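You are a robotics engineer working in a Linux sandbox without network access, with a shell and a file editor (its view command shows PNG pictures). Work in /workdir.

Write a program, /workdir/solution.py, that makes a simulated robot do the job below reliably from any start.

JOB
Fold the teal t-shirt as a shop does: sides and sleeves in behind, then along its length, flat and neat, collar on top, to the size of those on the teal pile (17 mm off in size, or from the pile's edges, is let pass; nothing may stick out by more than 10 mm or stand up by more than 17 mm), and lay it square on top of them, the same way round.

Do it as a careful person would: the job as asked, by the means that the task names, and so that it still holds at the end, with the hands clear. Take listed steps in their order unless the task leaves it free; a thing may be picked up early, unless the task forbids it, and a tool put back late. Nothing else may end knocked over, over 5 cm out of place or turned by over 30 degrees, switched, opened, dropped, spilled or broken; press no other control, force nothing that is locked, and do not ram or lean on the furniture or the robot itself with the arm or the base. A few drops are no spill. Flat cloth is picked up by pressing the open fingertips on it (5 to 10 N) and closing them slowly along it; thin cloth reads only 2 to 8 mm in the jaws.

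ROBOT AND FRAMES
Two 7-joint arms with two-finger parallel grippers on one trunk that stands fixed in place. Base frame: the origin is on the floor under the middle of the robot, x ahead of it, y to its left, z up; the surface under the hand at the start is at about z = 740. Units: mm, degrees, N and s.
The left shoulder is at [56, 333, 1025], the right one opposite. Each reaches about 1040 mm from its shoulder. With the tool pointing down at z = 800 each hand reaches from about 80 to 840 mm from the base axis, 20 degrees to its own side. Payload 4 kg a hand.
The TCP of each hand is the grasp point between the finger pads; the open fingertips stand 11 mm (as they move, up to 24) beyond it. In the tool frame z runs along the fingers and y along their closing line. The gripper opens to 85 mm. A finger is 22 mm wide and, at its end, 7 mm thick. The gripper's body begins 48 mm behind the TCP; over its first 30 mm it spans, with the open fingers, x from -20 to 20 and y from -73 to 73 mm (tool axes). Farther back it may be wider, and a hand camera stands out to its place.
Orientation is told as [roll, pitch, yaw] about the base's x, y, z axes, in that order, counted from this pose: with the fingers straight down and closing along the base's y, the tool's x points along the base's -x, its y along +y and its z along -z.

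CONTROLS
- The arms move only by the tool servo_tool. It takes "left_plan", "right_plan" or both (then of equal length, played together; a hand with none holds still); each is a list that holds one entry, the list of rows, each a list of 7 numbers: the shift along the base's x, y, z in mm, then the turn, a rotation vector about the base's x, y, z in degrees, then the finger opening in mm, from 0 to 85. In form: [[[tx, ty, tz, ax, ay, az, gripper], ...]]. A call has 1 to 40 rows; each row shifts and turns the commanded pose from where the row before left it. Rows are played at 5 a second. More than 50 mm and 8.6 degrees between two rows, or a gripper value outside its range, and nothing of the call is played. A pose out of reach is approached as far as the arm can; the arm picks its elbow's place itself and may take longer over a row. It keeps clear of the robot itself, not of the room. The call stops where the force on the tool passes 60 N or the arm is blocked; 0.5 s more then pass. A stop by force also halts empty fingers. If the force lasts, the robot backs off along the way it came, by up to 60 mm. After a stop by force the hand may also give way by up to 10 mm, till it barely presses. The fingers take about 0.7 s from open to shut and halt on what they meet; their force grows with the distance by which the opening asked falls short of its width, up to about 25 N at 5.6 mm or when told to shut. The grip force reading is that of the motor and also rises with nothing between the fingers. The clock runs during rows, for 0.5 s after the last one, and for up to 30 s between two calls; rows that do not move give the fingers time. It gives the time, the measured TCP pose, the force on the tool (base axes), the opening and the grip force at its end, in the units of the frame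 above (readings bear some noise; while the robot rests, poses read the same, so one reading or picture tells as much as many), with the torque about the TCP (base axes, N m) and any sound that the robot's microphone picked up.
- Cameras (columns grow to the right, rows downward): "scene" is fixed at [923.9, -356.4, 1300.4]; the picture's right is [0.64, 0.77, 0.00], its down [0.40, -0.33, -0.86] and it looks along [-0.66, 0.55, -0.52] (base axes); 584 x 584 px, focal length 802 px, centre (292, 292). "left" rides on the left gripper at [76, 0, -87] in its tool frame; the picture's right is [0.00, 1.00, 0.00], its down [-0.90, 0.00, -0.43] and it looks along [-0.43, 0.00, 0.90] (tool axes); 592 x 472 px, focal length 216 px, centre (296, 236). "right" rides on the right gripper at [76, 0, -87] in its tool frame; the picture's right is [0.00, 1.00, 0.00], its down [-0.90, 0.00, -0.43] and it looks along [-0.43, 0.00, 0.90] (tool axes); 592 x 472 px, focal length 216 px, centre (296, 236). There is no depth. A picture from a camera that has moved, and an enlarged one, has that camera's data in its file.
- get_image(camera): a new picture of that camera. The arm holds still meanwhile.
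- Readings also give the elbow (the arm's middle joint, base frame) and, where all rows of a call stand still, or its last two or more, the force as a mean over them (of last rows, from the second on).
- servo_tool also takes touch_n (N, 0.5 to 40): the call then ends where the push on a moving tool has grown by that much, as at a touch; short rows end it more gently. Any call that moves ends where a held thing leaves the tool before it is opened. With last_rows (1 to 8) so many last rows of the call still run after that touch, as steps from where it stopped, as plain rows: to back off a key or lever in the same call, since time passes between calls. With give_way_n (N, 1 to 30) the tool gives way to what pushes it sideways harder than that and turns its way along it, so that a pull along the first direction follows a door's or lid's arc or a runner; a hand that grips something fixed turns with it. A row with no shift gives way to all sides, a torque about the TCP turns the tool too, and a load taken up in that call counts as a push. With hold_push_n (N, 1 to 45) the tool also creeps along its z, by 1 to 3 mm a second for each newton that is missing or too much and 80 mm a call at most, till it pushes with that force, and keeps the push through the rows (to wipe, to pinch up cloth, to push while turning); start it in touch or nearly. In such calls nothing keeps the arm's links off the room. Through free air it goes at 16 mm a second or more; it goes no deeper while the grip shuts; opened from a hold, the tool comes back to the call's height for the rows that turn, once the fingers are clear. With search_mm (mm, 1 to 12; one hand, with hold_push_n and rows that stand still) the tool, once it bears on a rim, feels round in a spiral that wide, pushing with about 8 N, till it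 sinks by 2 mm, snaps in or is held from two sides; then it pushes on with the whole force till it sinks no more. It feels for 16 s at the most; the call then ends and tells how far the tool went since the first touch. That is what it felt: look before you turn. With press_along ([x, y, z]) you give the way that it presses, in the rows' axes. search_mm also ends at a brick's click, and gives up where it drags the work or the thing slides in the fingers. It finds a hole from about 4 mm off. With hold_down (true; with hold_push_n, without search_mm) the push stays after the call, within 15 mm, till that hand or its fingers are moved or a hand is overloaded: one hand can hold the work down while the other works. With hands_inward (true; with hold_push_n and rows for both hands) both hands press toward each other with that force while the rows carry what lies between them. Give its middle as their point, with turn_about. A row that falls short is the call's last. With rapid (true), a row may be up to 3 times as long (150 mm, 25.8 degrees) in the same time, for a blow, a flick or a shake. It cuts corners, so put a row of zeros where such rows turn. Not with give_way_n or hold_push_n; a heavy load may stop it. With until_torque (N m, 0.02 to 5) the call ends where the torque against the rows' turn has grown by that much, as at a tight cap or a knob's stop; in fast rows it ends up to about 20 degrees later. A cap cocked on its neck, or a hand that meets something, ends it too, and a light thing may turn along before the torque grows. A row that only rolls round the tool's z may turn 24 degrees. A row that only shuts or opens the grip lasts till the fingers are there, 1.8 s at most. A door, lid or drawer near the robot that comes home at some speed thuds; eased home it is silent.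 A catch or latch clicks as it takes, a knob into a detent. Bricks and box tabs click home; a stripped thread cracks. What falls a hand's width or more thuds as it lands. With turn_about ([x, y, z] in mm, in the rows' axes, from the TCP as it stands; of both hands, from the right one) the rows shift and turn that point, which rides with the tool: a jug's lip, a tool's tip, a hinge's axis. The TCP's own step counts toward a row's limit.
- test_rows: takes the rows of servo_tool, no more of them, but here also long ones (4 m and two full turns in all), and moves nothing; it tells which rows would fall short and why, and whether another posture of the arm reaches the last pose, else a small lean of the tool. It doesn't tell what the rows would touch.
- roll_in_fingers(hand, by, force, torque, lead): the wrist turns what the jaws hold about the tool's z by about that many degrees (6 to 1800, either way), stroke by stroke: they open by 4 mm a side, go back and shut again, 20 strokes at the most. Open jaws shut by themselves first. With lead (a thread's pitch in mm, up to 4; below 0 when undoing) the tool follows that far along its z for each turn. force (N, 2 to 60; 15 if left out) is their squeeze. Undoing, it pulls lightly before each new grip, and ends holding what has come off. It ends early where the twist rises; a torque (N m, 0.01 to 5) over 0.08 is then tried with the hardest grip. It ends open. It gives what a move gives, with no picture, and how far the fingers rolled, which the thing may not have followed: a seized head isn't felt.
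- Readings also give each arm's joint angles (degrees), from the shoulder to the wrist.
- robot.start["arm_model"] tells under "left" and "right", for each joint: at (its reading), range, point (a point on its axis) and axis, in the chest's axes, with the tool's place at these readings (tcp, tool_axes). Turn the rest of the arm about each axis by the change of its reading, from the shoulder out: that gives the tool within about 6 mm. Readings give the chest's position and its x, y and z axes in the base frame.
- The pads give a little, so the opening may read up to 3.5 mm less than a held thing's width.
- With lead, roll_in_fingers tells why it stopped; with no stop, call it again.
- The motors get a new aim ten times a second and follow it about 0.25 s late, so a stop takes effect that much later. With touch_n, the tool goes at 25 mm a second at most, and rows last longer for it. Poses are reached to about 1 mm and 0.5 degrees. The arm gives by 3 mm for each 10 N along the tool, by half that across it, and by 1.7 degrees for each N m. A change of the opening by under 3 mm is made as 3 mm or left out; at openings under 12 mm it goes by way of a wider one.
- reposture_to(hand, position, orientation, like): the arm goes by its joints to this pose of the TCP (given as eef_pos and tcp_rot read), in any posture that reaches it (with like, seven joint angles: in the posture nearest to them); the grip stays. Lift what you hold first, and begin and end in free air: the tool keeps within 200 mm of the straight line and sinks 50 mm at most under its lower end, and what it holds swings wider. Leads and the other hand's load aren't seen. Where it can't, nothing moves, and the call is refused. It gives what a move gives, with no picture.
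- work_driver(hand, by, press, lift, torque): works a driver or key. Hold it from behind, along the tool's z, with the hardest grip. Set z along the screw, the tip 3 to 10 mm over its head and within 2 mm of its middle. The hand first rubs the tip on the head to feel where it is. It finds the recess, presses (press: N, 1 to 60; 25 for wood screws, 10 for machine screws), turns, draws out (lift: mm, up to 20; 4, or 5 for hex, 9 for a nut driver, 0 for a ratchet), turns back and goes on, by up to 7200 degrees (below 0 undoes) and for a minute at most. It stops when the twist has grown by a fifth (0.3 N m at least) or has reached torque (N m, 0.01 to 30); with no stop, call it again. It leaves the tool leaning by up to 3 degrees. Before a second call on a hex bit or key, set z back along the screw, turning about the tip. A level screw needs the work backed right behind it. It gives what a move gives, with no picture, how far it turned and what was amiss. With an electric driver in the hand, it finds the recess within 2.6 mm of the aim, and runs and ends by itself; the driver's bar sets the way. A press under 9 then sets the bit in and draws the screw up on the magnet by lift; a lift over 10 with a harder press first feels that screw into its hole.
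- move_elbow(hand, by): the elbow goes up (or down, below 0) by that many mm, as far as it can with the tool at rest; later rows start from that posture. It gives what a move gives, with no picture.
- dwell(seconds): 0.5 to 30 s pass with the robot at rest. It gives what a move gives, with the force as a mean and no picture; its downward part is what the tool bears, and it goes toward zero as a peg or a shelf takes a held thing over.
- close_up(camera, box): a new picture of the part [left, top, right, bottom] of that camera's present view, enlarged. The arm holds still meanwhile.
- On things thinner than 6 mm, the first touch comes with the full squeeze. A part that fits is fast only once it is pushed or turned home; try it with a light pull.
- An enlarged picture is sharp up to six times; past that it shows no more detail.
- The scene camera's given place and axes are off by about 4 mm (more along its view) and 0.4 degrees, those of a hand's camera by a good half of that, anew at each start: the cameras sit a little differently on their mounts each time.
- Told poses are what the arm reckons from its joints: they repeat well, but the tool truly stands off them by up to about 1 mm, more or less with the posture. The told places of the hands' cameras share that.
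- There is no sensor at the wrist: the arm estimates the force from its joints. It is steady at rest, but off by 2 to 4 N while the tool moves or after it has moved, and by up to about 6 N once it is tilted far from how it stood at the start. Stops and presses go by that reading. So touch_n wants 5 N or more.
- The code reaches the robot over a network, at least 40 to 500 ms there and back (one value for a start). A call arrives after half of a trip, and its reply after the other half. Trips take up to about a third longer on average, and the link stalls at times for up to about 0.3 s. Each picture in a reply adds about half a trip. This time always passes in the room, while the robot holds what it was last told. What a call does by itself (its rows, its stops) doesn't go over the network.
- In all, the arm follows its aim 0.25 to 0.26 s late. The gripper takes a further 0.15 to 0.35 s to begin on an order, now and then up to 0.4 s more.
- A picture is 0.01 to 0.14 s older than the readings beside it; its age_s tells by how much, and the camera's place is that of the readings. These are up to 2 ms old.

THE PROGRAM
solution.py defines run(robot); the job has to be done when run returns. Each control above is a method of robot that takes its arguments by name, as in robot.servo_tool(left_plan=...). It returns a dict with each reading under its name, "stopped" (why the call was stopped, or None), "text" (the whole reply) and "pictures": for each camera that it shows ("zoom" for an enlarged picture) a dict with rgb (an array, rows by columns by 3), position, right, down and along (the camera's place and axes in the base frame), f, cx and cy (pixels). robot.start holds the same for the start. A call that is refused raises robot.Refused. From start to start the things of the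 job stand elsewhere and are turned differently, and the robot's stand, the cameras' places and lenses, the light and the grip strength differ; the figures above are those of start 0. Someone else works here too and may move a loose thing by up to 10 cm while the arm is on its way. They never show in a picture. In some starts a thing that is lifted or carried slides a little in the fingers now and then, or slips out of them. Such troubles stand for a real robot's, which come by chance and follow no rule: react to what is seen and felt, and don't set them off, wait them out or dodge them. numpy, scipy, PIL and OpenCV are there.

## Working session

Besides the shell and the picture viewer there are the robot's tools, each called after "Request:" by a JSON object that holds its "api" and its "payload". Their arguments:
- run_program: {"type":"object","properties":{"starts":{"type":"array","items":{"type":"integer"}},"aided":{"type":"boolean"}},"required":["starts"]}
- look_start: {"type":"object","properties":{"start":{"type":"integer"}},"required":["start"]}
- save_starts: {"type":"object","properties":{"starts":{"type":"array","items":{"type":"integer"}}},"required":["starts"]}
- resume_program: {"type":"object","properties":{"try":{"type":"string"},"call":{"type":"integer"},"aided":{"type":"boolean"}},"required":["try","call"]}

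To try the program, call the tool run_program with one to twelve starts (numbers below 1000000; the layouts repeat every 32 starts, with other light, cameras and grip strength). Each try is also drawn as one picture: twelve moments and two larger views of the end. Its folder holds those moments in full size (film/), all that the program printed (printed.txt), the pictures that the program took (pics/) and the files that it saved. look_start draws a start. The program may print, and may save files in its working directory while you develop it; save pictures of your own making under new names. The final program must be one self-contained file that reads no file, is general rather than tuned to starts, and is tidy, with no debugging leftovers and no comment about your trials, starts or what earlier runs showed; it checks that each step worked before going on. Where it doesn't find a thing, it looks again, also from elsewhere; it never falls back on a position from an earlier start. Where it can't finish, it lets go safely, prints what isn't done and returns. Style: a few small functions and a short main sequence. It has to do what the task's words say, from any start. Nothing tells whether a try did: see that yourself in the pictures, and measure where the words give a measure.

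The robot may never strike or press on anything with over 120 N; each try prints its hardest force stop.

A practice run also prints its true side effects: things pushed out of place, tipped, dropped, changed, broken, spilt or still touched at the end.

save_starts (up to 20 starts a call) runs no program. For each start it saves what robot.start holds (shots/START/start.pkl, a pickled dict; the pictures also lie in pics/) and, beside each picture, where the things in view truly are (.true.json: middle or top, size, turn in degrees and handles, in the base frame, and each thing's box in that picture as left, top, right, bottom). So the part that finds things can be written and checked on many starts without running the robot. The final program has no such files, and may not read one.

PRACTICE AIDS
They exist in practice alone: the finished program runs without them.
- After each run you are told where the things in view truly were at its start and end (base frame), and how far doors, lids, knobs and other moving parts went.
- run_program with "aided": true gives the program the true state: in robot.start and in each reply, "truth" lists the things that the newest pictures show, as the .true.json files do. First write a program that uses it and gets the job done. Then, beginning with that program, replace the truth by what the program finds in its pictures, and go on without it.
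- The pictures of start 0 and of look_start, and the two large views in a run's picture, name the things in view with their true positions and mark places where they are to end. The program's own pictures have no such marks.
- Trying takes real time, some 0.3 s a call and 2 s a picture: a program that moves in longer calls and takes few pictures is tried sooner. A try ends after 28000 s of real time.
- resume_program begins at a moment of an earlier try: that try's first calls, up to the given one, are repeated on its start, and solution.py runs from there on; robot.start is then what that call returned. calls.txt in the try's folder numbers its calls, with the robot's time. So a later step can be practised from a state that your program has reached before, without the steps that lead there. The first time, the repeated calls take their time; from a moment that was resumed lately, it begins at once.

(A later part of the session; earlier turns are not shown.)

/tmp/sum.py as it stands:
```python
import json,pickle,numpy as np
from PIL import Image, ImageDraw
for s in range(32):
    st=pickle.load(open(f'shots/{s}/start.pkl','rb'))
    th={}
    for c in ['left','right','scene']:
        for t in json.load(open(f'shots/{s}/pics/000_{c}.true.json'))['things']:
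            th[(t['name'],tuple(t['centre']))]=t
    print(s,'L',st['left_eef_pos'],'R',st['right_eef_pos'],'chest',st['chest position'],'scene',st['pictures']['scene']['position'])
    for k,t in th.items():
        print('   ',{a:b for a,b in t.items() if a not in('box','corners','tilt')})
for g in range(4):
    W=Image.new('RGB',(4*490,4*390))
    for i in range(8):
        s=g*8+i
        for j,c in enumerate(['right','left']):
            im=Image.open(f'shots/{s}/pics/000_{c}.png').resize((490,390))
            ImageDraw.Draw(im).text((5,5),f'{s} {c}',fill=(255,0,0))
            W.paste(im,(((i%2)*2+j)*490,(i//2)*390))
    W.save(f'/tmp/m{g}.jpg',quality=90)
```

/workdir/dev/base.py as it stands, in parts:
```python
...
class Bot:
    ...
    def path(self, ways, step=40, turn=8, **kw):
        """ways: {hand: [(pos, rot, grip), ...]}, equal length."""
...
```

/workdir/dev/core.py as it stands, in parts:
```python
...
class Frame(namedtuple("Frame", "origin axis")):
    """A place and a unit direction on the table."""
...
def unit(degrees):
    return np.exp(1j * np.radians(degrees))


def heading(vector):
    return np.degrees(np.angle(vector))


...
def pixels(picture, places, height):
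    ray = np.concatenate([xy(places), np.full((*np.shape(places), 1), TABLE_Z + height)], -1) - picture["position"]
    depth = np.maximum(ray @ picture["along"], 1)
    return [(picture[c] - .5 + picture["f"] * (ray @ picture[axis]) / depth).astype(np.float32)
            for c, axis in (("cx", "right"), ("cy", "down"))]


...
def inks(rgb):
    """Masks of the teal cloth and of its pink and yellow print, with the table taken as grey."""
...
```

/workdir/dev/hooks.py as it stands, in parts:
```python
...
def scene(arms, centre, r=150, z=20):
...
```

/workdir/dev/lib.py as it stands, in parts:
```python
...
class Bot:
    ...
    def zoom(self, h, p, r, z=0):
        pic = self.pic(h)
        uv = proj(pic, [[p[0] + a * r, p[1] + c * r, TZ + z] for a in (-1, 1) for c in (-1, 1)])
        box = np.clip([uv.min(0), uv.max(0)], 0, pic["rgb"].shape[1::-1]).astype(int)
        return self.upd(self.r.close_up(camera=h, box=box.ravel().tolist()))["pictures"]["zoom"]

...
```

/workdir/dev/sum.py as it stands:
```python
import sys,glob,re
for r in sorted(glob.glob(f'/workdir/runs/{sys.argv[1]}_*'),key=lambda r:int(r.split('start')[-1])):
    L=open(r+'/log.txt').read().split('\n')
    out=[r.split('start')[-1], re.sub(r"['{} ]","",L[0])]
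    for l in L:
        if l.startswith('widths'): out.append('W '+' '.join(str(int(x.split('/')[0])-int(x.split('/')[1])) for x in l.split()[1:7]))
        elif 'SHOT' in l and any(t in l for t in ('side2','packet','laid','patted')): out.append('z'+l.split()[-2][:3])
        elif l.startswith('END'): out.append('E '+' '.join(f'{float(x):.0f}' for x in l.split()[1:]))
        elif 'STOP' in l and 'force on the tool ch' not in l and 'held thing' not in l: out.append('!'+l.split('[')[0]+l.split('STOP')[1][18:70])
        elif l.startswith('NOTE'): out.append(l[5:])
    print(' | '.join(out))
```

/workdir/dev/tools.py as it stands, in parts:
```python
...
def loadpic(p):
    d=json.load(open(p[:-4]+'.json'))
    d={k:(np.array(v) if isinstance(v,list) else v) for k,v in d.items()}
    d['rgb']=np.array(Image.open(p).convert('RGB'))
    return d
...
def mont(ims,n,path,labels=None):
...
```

View /tmp/o.jpg

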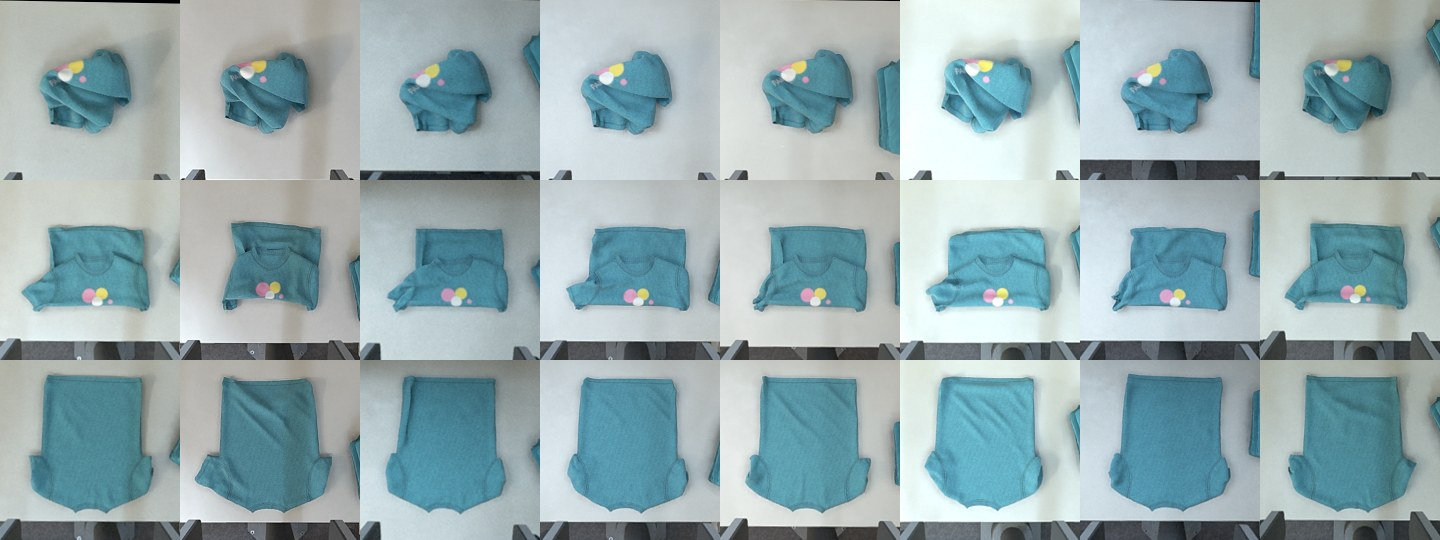

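```bash
cd /workdir && python3 dev/sum.py 025 | cut -c1-420; python3 - <<'P'
import json,glob
t=json.load(open(sorted(glob.glob('/workdir/shots/2/pics/*scene.true.json'))[0]))
print(json.dumps(t)[:2500])
P
```

```text
0 | sw:0,ds:0,cuff:30,H:55,bite2:42,sweep:0.6,ease:3,lz:22,wipe2:0 | z770 | W 179 177 172 174 176 172 | z783 | P 226x 176 180 182 | half 63.8 | z847 | L -112..111 91/93 100/91 102/89 pile+2-3 | z834 | P -114..111 91/88 99/89 104/88 pile+3-2
2 | sw:15,ds:15,cuff:30,H:70,bite2:42,sweep:0.3,ease:8,lz:22,wipe2:0 | z780 | W 175 171 171 175 176 174 | z786 | P 228x 182 189 180 | half 62.3 | z849 | L -115..114 101/98 102/99 97/92 pile+1-4 | z833 | P -115..118 98/99 102/102 100/96 pile+2-4
4 | sw:0,ds:15,cuff:38,H:85,bite2:42,sweep:0,ease:3,lz:22,wipe2:12 | z775 | W 251 273 280 254 255 245 | z779 | P 229x 260 281 273 | half 125.1 | z870 | L -123..100 192/95 177/80 104/79 pile+0-4 | z852 | P -123..99 193/108 175/80 109/78 pile+1-4
7 | sw:15,ds:0,cuff:38,H:55,bite2:46,sweep:0,ease:8,lz:16,wipe2:0 | z785 | W 175 171 166 169 171 166 | z789 | P 219x 170 171 171 | half 61.8 | z845 | L -105..117 88/91 90/90 96/86 pile-2-1 | z839 | P -110..113 82/91 88/93 96/93 pile+0-1
9 | sw:0,ds:0,cuff:38,H:70,bite2:46,sweep:0.3,ease:3,lz:16,wipe2:12 | z776 | W 172 171 168 173 178 174 | z780 | P 228x 176 179 179 | half 65.4 | z848 | L -114..117 96/92 100/95 102/92 pile+0-1 | z837 | P -119..118 99/86 102/92 108/92 pile+0-1
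13 | sw:15,ds:15,cuff:38,H:85,bite2:42,sweep:0.6,ease:8,lz:22,wipe2:12 | !61(right hand): the arm was blocked (hand on  | !62 (right hand): the arm was blocked (hand on | !70 (left hand): the arm was blocked (arm near left han | redo stopped in row 12 (left hand): the arm was blocked (arm near | z781 | W 178 182 183 188 191 189 | z777 | P 234x 191 216 192 | half 67.7 | z849 | L -189..102 193/78 86/81 90/81 pile-1-3 |
15 | sw:0,ds:15,cuff:30,H:55,bite2:46,sweep:0.3,ease:8,lz:22,wipe2:12 | z777 | W 152 155 160 169 178 166 | z780 | P 224x 171 177 168 | half 51.8 | z843 | L -111..115 85/95 83/95 86/84 pile+2+1 | z833 | P -112..115 84/94 84/100 86/85 pile+3+1
19 | sw:15,ds:0,cuff:30,H:70,bite2:42,sweep:0,ease:3,lz:22,wipe2:0 | !50(right hand): the arm was blocked; the comm | !52(right hand): the arm was blocked; the comm | !53(left hand): the arm was blocked (arm near 
22 | sw:0,ds:0,cuff:30,H:85,bite2:46,sweep:0.3,ease:8,lz:16,wipe2:0 | z777 | W 177 180 175 176 177 167 | z781 | P 226x 181 187 191 | half 65.2 | z834 | L -203..116 106/81 107/92 100/82 pile+0-1 | z824 | P -206..109 106/89 103/96 96/94 pile+3-0
25 | sw:15,ds:15,cuff:30,H:55,bite2:42,sweep:0.3,ease:3,lz:16,wipe2:12 | z779 | W 160 169 167 169 172 167 | z786 | P 217x 170 170 167 | half 61.9 | z843 | L -104..123 91/87 95/84 96/89 pile-1-1 | z838 | P -104..122 89/87 94/84 96/90 pile-1-1
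26 | sw:0,ds:15,cuff:38,H:70,bite2:42,sweep:0.6,ease:8,lz:28,wipe2:0 | z781 | W 173 179 177 181 181 173 | z786 | P 223x 191 186 179 | half 60.0 | z855 | L -123..116 92/124 100/128 88/95 pile+1+0 | z839 | P -122..128 91/120 100/121 87/98 pile+1+0
28 | sw:15,ds:0,cuff:38,H:85,bite2:46,sweep:0,ease:3,lz:28,wipe2:0 | !54(left hand): the arm was blocked (arm near 
{"time_s": 0.0, "things": [{"name": "teal t-shirt", "centre": [536.0, 100.0, 764.0], "corners": [[616.0, 14.0, 742.0], [567.0, 218.0, 767.0], [464.0, 208.0, 752.0], [495.0, 2.0, 751.0]], "top_z": 808.0, "own_corners": [[535.0, 131.0, 741.0], [519.0, 111.0, 741.0], [550.0, 48.0, 741.0], [460.0, 131.0, 747.0]], "lies_open": 0.23, "neck": [596.0, 89.0, 750.0], "box": [164, 337, 311, 465]}, {"name": "folded teal t-shirt", "centre": [489.0, -298.0, 792.0], "size": [189.0, 229.0, 21.0], "yaw": -80.0, "tilt": 0, "foot_top_z": [782.0, 802.0], "box": [391, 252, 551, 363]}, {"name": "folded teal t-shirt", "centre": [495.0, -287.0, 771.0], "size": [189.0, 229.0, 21.0], "yaw": -79.0, "tilt": 0, "foot_top_z": [758.0, 783.0], "box": [387, 295, 545, 373]}, {"name": "folded teal t-shirt", "centre": [491.0, -294.0, 750.0], "size": [189.0, 229.0, 21.0], "yaw": -81.0, "tilt": 0, "foot_top_z": [738.0, 762.0], "box": [391, 315, 548, 382]}]}
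```

```bash
cd /workdir && python3 - <<'P'
import sys; sys.path.insert(0,'dev')
from tools import *
ims=[];lab=[]
for s in (0,2,7,9,15,25):
    f=sorted(glob.glob(f'runs/025_start{s}/pics/*zoom.png'))[-1]
    im=loadpic(f)['rgb']
    ims.append(cv2.resize((255*(im/255.)**.7).astype('uint8'),(400,400),interpolation=cv2.INTER_AREA)); lab.append(s)
mont(ims,3,'/tmp/o.jpg',lab)
P
ls runs/025_start9 runs/025_start9/film
```

```text
runs/025_start9:
calls.txt
film
film.png
log.txt
pics
printed.txt
solution.py

runs/025_start9/film:
00_0s.png
01_23s.png
02_43s.png
03_56s.png
04_74s.png
05_91s.png
06_113s.png
07_134s.png
08_159s.png
09_183s.png
10_220s.png
11_245s.png
```

View /tmp/o.jpg

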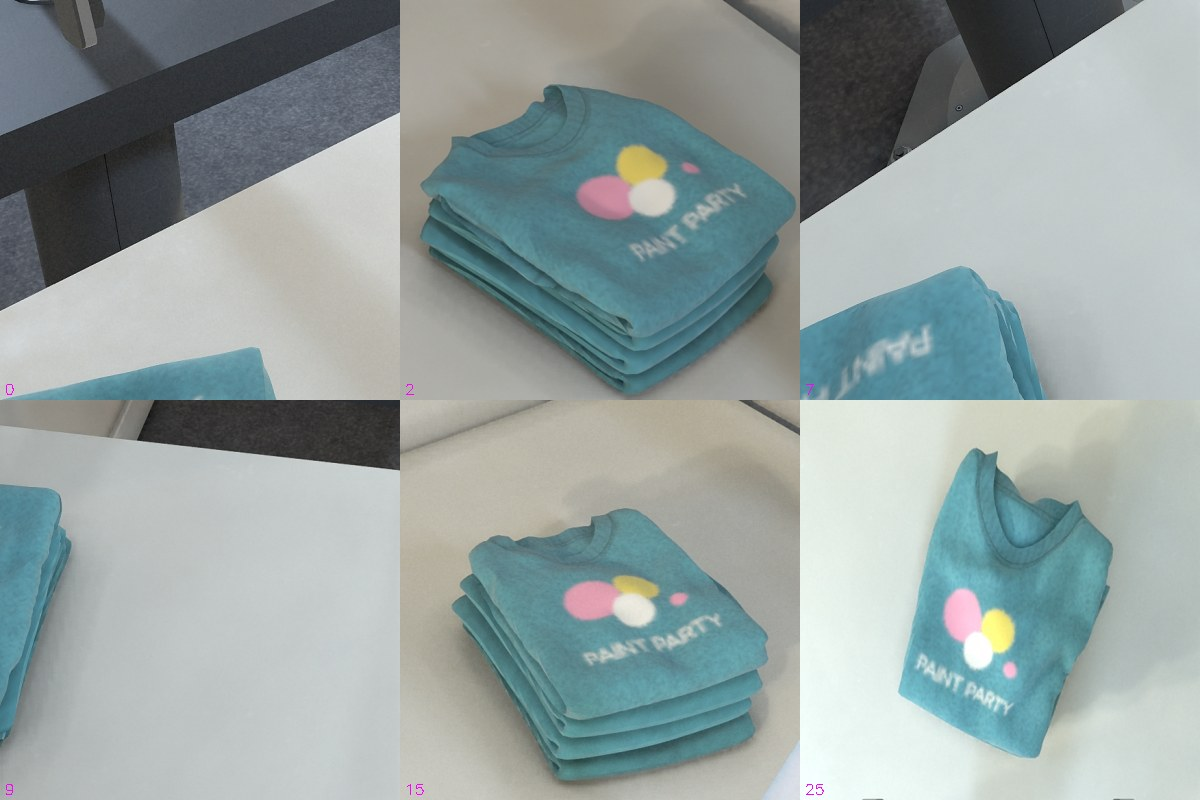

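```bash
cd /workdir && python3 - <<'P'
import glob,re
for f in sorted(glob.glob('runs/02[0-5]_*/log.txt')):
    L=open(f).read().split('\n')
    i=[k for k,l in enumerate(L) if l.startswith('all layers')]
    if not i: continue
    out=[]
    for l in L[i[0]+2:i[0]+11]:
        g=re.findall(r' g([\d.]+)/(\d+)',l); z=re.findall(r'[LR] -?\d+,-?\d+,(-?\d+)',l)
        if len(g)==2: out.append(f"z{z[0]},{z[1]}:{g[0][0]},{g[1][0]}")
    res=[l for l in L if l.startswith('NOTE L') or l.startswith('END')]
    print(f[5:-8],' '.join(out[:6]),'|',res[0][5:50] if res else '')
P
```

```text
022_start2 z-0,-1:50.8,50.8 z4,5:5.5,7.7 z10,9:5.3,7.3 z248,247:5.3,6.8 z248,248:5.3,6.8 z73,75:5.3,6.8 | 133.2 107.9 -118.4 95.7
023_start0 z0,0:55.6,55.6 z4,5:7.6,5.6 z9,10:6.9,5.2 z81,80:6.9,4.8 z80,81:6.9,4.8 z265,264:6.9,4.8 | 119.2 112.5 -107.3 102.4
023_start13 z-2,-3:61.3,61.3 z3,3:6.4,6.4 z10,9:6.4,5.9 z80,80:6.4,5.9 z80,81:6.4,4.8 z262,260:6.4,4.8 | 110.5 115.1 -106.9 119.9
023_start15 z-0,2:65.5,64.9 z3,5:8.0,6.7 z9,11:8.0,6.7 z80,79:8.0,6.7 z81,80:8.0,6.7 z264,263:8.0,6.7 | 114.2 117.1 -107.2 101.6
023_start19 z4,-2:50.0,51.2 z6,5:3.6,6.0 z16,7:3.6,5.2 z80,79:3.6,5.2 z79,80:3.6,5.2 z265,264:3.6,5.2 | 130.2 114.5 -137.9 108.6
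023_start2 z-2,-2:61.2,61.2 z2,0:6.8,6.4 z8,5:6.4,5.9 z80,81:6.4,5.9 z80,80:6.4,5.9 z264,264:6.4,5.9 | 116.8 119.7 -109.8 114.4
023_start25 z9,-0:50.4,50.4 z6,4:4.0,5.2 z14,11:4.0,4.8 z79,80:3.6,4.8 z80,81:3.6,4.8 z268,268:3.6,4.8 | 128.7 119.5 -124.2 101.0
023_start26 z-3,-1:56.3,55.6 z0,4:7.7,7.3 z4,8:7.3,6.6 z80,79:6.6,6.3 z80,80:6.6,6.3 z268,267:6.6,6.3 | 117.1 117.0 -107.5 102.0
023_start28 z-2,-0:61.2,61.2 z3,5:7.2,7.6 z7,8:6.8,7.2 z80,78:6.8,6.8 z79,81:6.8,7.2 z260,258:6.8,7.2 | 106.8 123.5 -128.8 121.3
023_start4 z0,-1:55.2,56.0 z5,4:5.6,5.6 z12,9:5.6,5.2 z79,79:5.6,5.2 z80,80:5.6,5.2 z261,261:5.6,5.2 | 112.2 111.0 -102.0 110.7
023_start7 z-1,-2:60.3,60.8 z1,3:8.4,6.0 z8,8:8.0,5.6 z80,78:8.0,5.2 z80,78:8.0,5.2 z252,252:8.0,5.2 | 105.0 116.3 -114.4 114.4
023_start9 z-1,-1:50.0,49.6 z2,4:6.5,5.1 z9,11:4.8,4.8 z80,79:4.8,4.8 z80,81:4.8,4.8 z273,272:4.8,4.8 | 200.3 102.6 -142.4 126.8
025_start0 z1,-0:57.5,57.3 z5,4:6.0,8.0 z11,10:6.0,7.1 z80,79:6.0,6.9 z80,80:6.0,7.1 z265,264:6.0,7.1 | L -112..111 91/93 100/91 102/89 pile+2-3
025_start13 z-1,-2:58.0,58.5 z3,4:6.7,6.4 z9,8:6.7,5.9 z80,80:6.7,5.6 z80,80:6.7,5.9 z273,273:6.7,3.9 | L -189..102 193/78 86/81 90/81 pile-1-3
025_start15 z-1,-1:61.5,61.5 z4,5:7.1,6.3 z10,10:6.7,6.1 z78,80:6.7,6.1 z79,80:6.7,6.1 z265,264:6.7,6.1 | L -111..115 85/95 83/95 86/84 pile+2+1
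025_start2 z-1,-2:58.1,58.1 z2,3:5.9,6.8 z7,7:5.5,6.4 z80,78:5.5,5.9 z81,80:5.9,5.9 z267,266:5.5,5.9 | L -115..114 101/98 102/99 97/92 pile+1-4
025_start22 z1,1:60.8,61.1 z4,4:6.4,6.4 z10,11:4.8,6.1 z80,80:4.8,4.8 z79,81:4.8,5.1 z266,265:4.5,4.8 | L -203..116 106/81 107/92 100/82 pile+0-1
025_start25 z-0,-1:56.8,57.6 z3,3:7.2,6.8 z10,11:6.4,6.4 z80,80:6.4,6.4 z80,80:6.4,6.4 z256,257:6.4,6.4 | L -104..123 91/87 95/84 96/89 pile-1-1
025_start26 z-3,-0:58.4,57.7 z2,4:6.6,8.0 z5,8:3.8,7.3 z79,79:3.5,7.3 z80,80:3.5,7.3 z262,262:3.5,4.9 | L -123..116 92/124 100/128 88/95 pile+1+0
025_start4 z-1,-2:57.6,58.0 z-1,2:2.4,4.0 z6,6:2.4,4.0 z81,80:2.4,4.0 z79,81:2.4,4.0 z268,267:2.4,4.0 | L -123..100 192/95 177/80 104/79 pile+0-4
025_start7 z-1,-1:61.2,61.6 z3,5:7.6,5.2 z8,10:7.1,5.2 z79,79:7.1,5.2 z81,81:7.1,5.2 z258,257:7.1,5.2 | L -105..117 88/91 90/90 96/86 pile-2-1
025_start9 z-1,-1:61.9,62.3 z3,4:6.5,7.6 z8,10:6.1,7.2 z80,80:6.1,6.8 z81,82:6.1,6.8 z267,267:6.1,6.8 | L -114..117 96/92 100/95 102/92 pile+0-1
```

```bash
cd /workdir && cat > /tmp/h.py <<'P'
import sys,re; sys.path.insert(0,'/workdir/dev')
from tools import *
import core as C
ims=[];lab=[]
for f in sorted(glob.glob('runs/02[35]_*/log.txt')):
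    L=open(f).read().split('\n'); r=f[:-8]
    i=[k for k,l in enumerate(L) if l.startswith('all layers')]
    if not i or r.endswith('025_start4'): continue
    p=[complex(int(a),int(b)) for a,b in re.findall(r'[LR] (-?\d+),(-?\d+),',L[i[0]+4])]
    fr=C.Frame((p[0]+p[1])/2,C.unit(C.heading(p[0]-p[1])-90))
    Ls=[g for g in sorted(glob.glob(r+'/pics/*_left.png')) if os.path.exists(r+f'/pics/{int(os.path.basename(g)[:3])+1:03d}_right.png')]
    g=Ls[-1]; n=int(os.path.basename(g)[:3]); row=[]
    for k,g in ((1,g),(-1,r+f'/pics/{n+1:03d}_right.png')):
        c=loadpic(g)
        t=np.arange(130,20,-1.) if k==1 else np.arange(-20,-130,-1.)
        P=fr(np.arange(80,-50,-1.)[:,None]+1j*t)
        im=cv2.remap(c['rgb'],*C.pixels(c,P,4),cv2.INTER_LINEAR); im=(255*(im/255.)**.7).astype('uint8')
        for s in (0,):
            for tt in (70,90): cv2.circle(im,(int(np.argmin(abs(abs(t)-tt))),80-s),1,(255,0,0),-1)
        row.append(im)
    ims.append(np.hstack(row+[np.zeros((130,6,3),'uint8')])); lab.append(r[6:8]+'_'+r.split('start')[-1])
mont(ims,6,'/tmp/o.jpg',lab)
P
python3 /tmp/h.py
```

```text
(no output)
```

View /tmp/o.jpg

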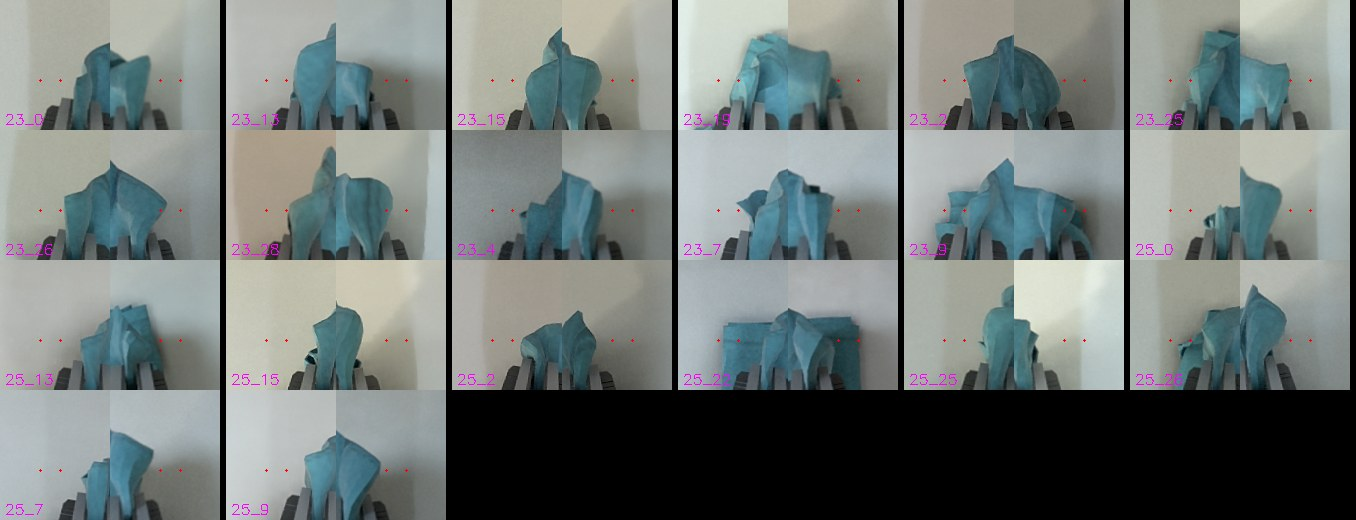

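```bash
cd /workdir && cat > /tmp/h.py <<'P'
import sys,re; sys.path.insert(0,'/workdir/dev')
from tools import *
import core as C
ims=[];lab=[]
for f in sorted(glob.glob('runs/02[35]_*/log.txt')):
    L=open(f).read().split('\n'); r=f[:-8]
    i=[k for k,l in enumerate(L) if l.startswith('all layers')]
    if not i or r.endswith('025_start4'): continue
    Ls=[g for g in sorted(glob.glob(r+'/pics/*_left.png')) if os.path.exists(r+f'/pics/{int(os.path.basename(g)[:3])+1:03d}_right.png')]
    g=Ls[-1]; n=int(os.path.basename(g)[:3]); row=[]; o=[]
    for k,g in ((1,g),(-1,r+f'/pics/{n+1:03d}_right.png')):
        c=loadpic(g); rgb=cv2.GaussianBlur(c['rgb'].astype('f'),(0,0),.6)
        teal=C.inks(rgb[:300])[0][:, ::k]
        o.append('%.2f/%.2f'%(teal[265:285,254:266].mean(),teal[275:295,252:264].mean()))
        im=(255*(c['rgb'][:, ::k]/255.)**.7).astype('uint8').copy(); cv2.rectangle(im,(254,265),(266,285),(255,0,0),1)
        row.append(im[225:325,226:326])
    print(r[5:],*o, c['cx'], round(c['f']))
    ims.append(np.hstack(row+[np.zeros((100,6,3),'uint8')])); lab.append(r[6:8]+'_'+r.split('start')[-1])
mont(ims,7,'/tmp/o.jpg',lab)
P
python3 /tmp/h.py
```

```text
023_start0 0.00/0.00 0.00/0.00 296.0 216
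023_start13 0.00/0.00 0.00/0.00 296.0 216
023_start15 0.00/0.00 0.00/0.00 296.0 216
023_start19 0.00/0.21 0.00/0.00 296.0 216
023_start2 0.00/0.00 0.00/0.00 296.0 216
023_start25 0.00/0.00 0.00/0.00 296.0 216
023_start26 0.00/0.00 0.00/0.00 296.0 216
023_start28 0.00/0.00 0.00/0.00 296.0 216
023_start4 0.00/0.00 0.00/0.00 296.0 216
023_start7 0.00/0.00 0.00/0.00 296.0 216
023_start9 0.12/0.00 0.20/0.20 296.0 216
025_start0 0.00/0.00 0.00/0.00 296.0 216
025_start13 0.00/0.00 0.00/0.00 296.0 216
025_start15 0.00/0.00 0.00/0.00 296.0 216
025_start2 0.00/0.00 0.00/0.00 296.0 216
025_start22 0.97/0.76 0.96/0.94 296.0 216
025_start25 0.00/0.00 0.00/0.00 296.0 216
025_start26 0.88/0.80 0.00/0.00 296.0 216
025_start7 0.00/0.00 0.00/0.00 296.0 216
025_start9 0.00/0.00 0.00/0.00 296.0 216
```

View /tmp/o.jpg

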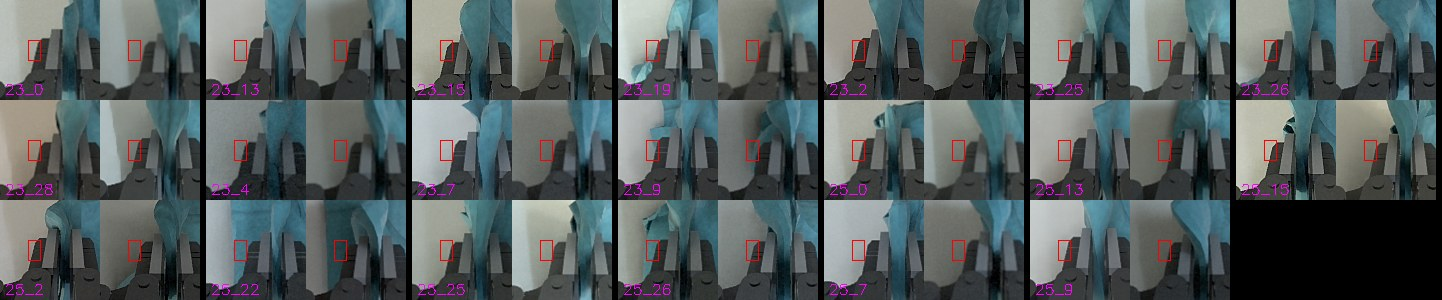

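```bash
cd /workdir && sed -i "s|o.append('%.2f/%.2f'.*|o.append('%d/%d/%d'%(teal[262:300,240:276].sum(),teal[266:300,240:280].sum(),teal[270:300,240:282].sum()))|" /tmp/h.py && python3 /tmp/h.py | cut -d' ' -f1-3 | paste - - ; grep -h "^8[0-9]\|^9[0-9]" runs/025_start9/log.txt | cut -c1-130 | sed -n 5,12p; grep -h "^1\[\|^2\[" runs/025_start9/log.txt; sed -n 1,12p runs/025_start9/calls.txt | cut -c1-200
```

```text
023_start0 0/0/0 0/0/0	023_start13 0/0/0 0/0/0
023_start15 0/0/0 0/0/0	023_start19 161/161/161 0/0/0
023_start2 0/0/0 0/0/0	023_start25 0/0/0 0/0/0
023_start26 0/0/0 0/0/0	023_start28 0/0/0 0/0/0
023_start4 0/0/0 0/0/0	023_start7 0/0/0 0/0/0
023_start9 67/25/5 169/140/102	025_start0 0/0/0 0/0/0
025_start13 0/0/0 13/0/0	025_start15 0/0/0 0/0/0
025_start2 0/0/0 0/0/0	025_start22 549/465/382 708/595/482
025_start25 0/0/0 0/0/0	025_start26 421/340/286 0/0/0
025_start7 0/0/0 0/0/0	025_start9 0/0/0 0/0/0
87[199|1953] L 438,-243,267,7,t22 F0,-2,0 g5.5/16 e181 R 452,-373,267,6,t10 F1,1,-0 g6.8/12 e-397 
88[200|1969] R 452,-373,267,6,t10 F2,1,-0 g6.8/13 e-397  right hand out of reach, approached as far as the arm can: row 1
89[204|2059] L 597,-326,78,6,t30 F-1,-1,-1 g5.5/16 e70 R 612,-455,78,6,t22 F0,0,1 g6.8/13 e-499 
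90[208|2109] L 594,-296,186,6,t30 F1,-1,-0 g40.9/0 e99 R 614,-485,190,6,t22 F1,0,0 g39.5/0 e-481 
91[212|2116] L 400,333,379,0,t9 F0,1,-1 g85.1/0 e388 R 485,-396,320,-1,t9 F2,-2,0 g85.1/0 e-368 
94[214|2121] R 455,-362,110,7,t0 F1,-1,0 g60.4/0 e-393 
95[216|2175] R 454,-361,67,7,t1 F-2,0,12 g60.4/3 e-399 
96[217|2187] R 454,-363,105,6,t0 F2,-0,0 g58.7/0 e-393 STOP stopped in row 1 (right hand): the held thing left the tool;
1[9|9] L 380,250,440,-0,t6 F0,0,0 g85.1/0 e336 
2[18|19] R 380,-250,439,0,t6 F1,0,-1 g85.1/0 e-336 
1 9.1 s reposture_to
2 17.9 s reposture_to
3 18.0 s get_image
4 18.1 s get_image
5 20.9 s servo_tool
6 20.9 s get_image
7 23.0 s servo_tool
8 23.0 s get_image
9 26.1 s servo_tool
10 28.6 s servo_tool
11 35.0 s servo_tool
12 35.8 s servo_tool
```

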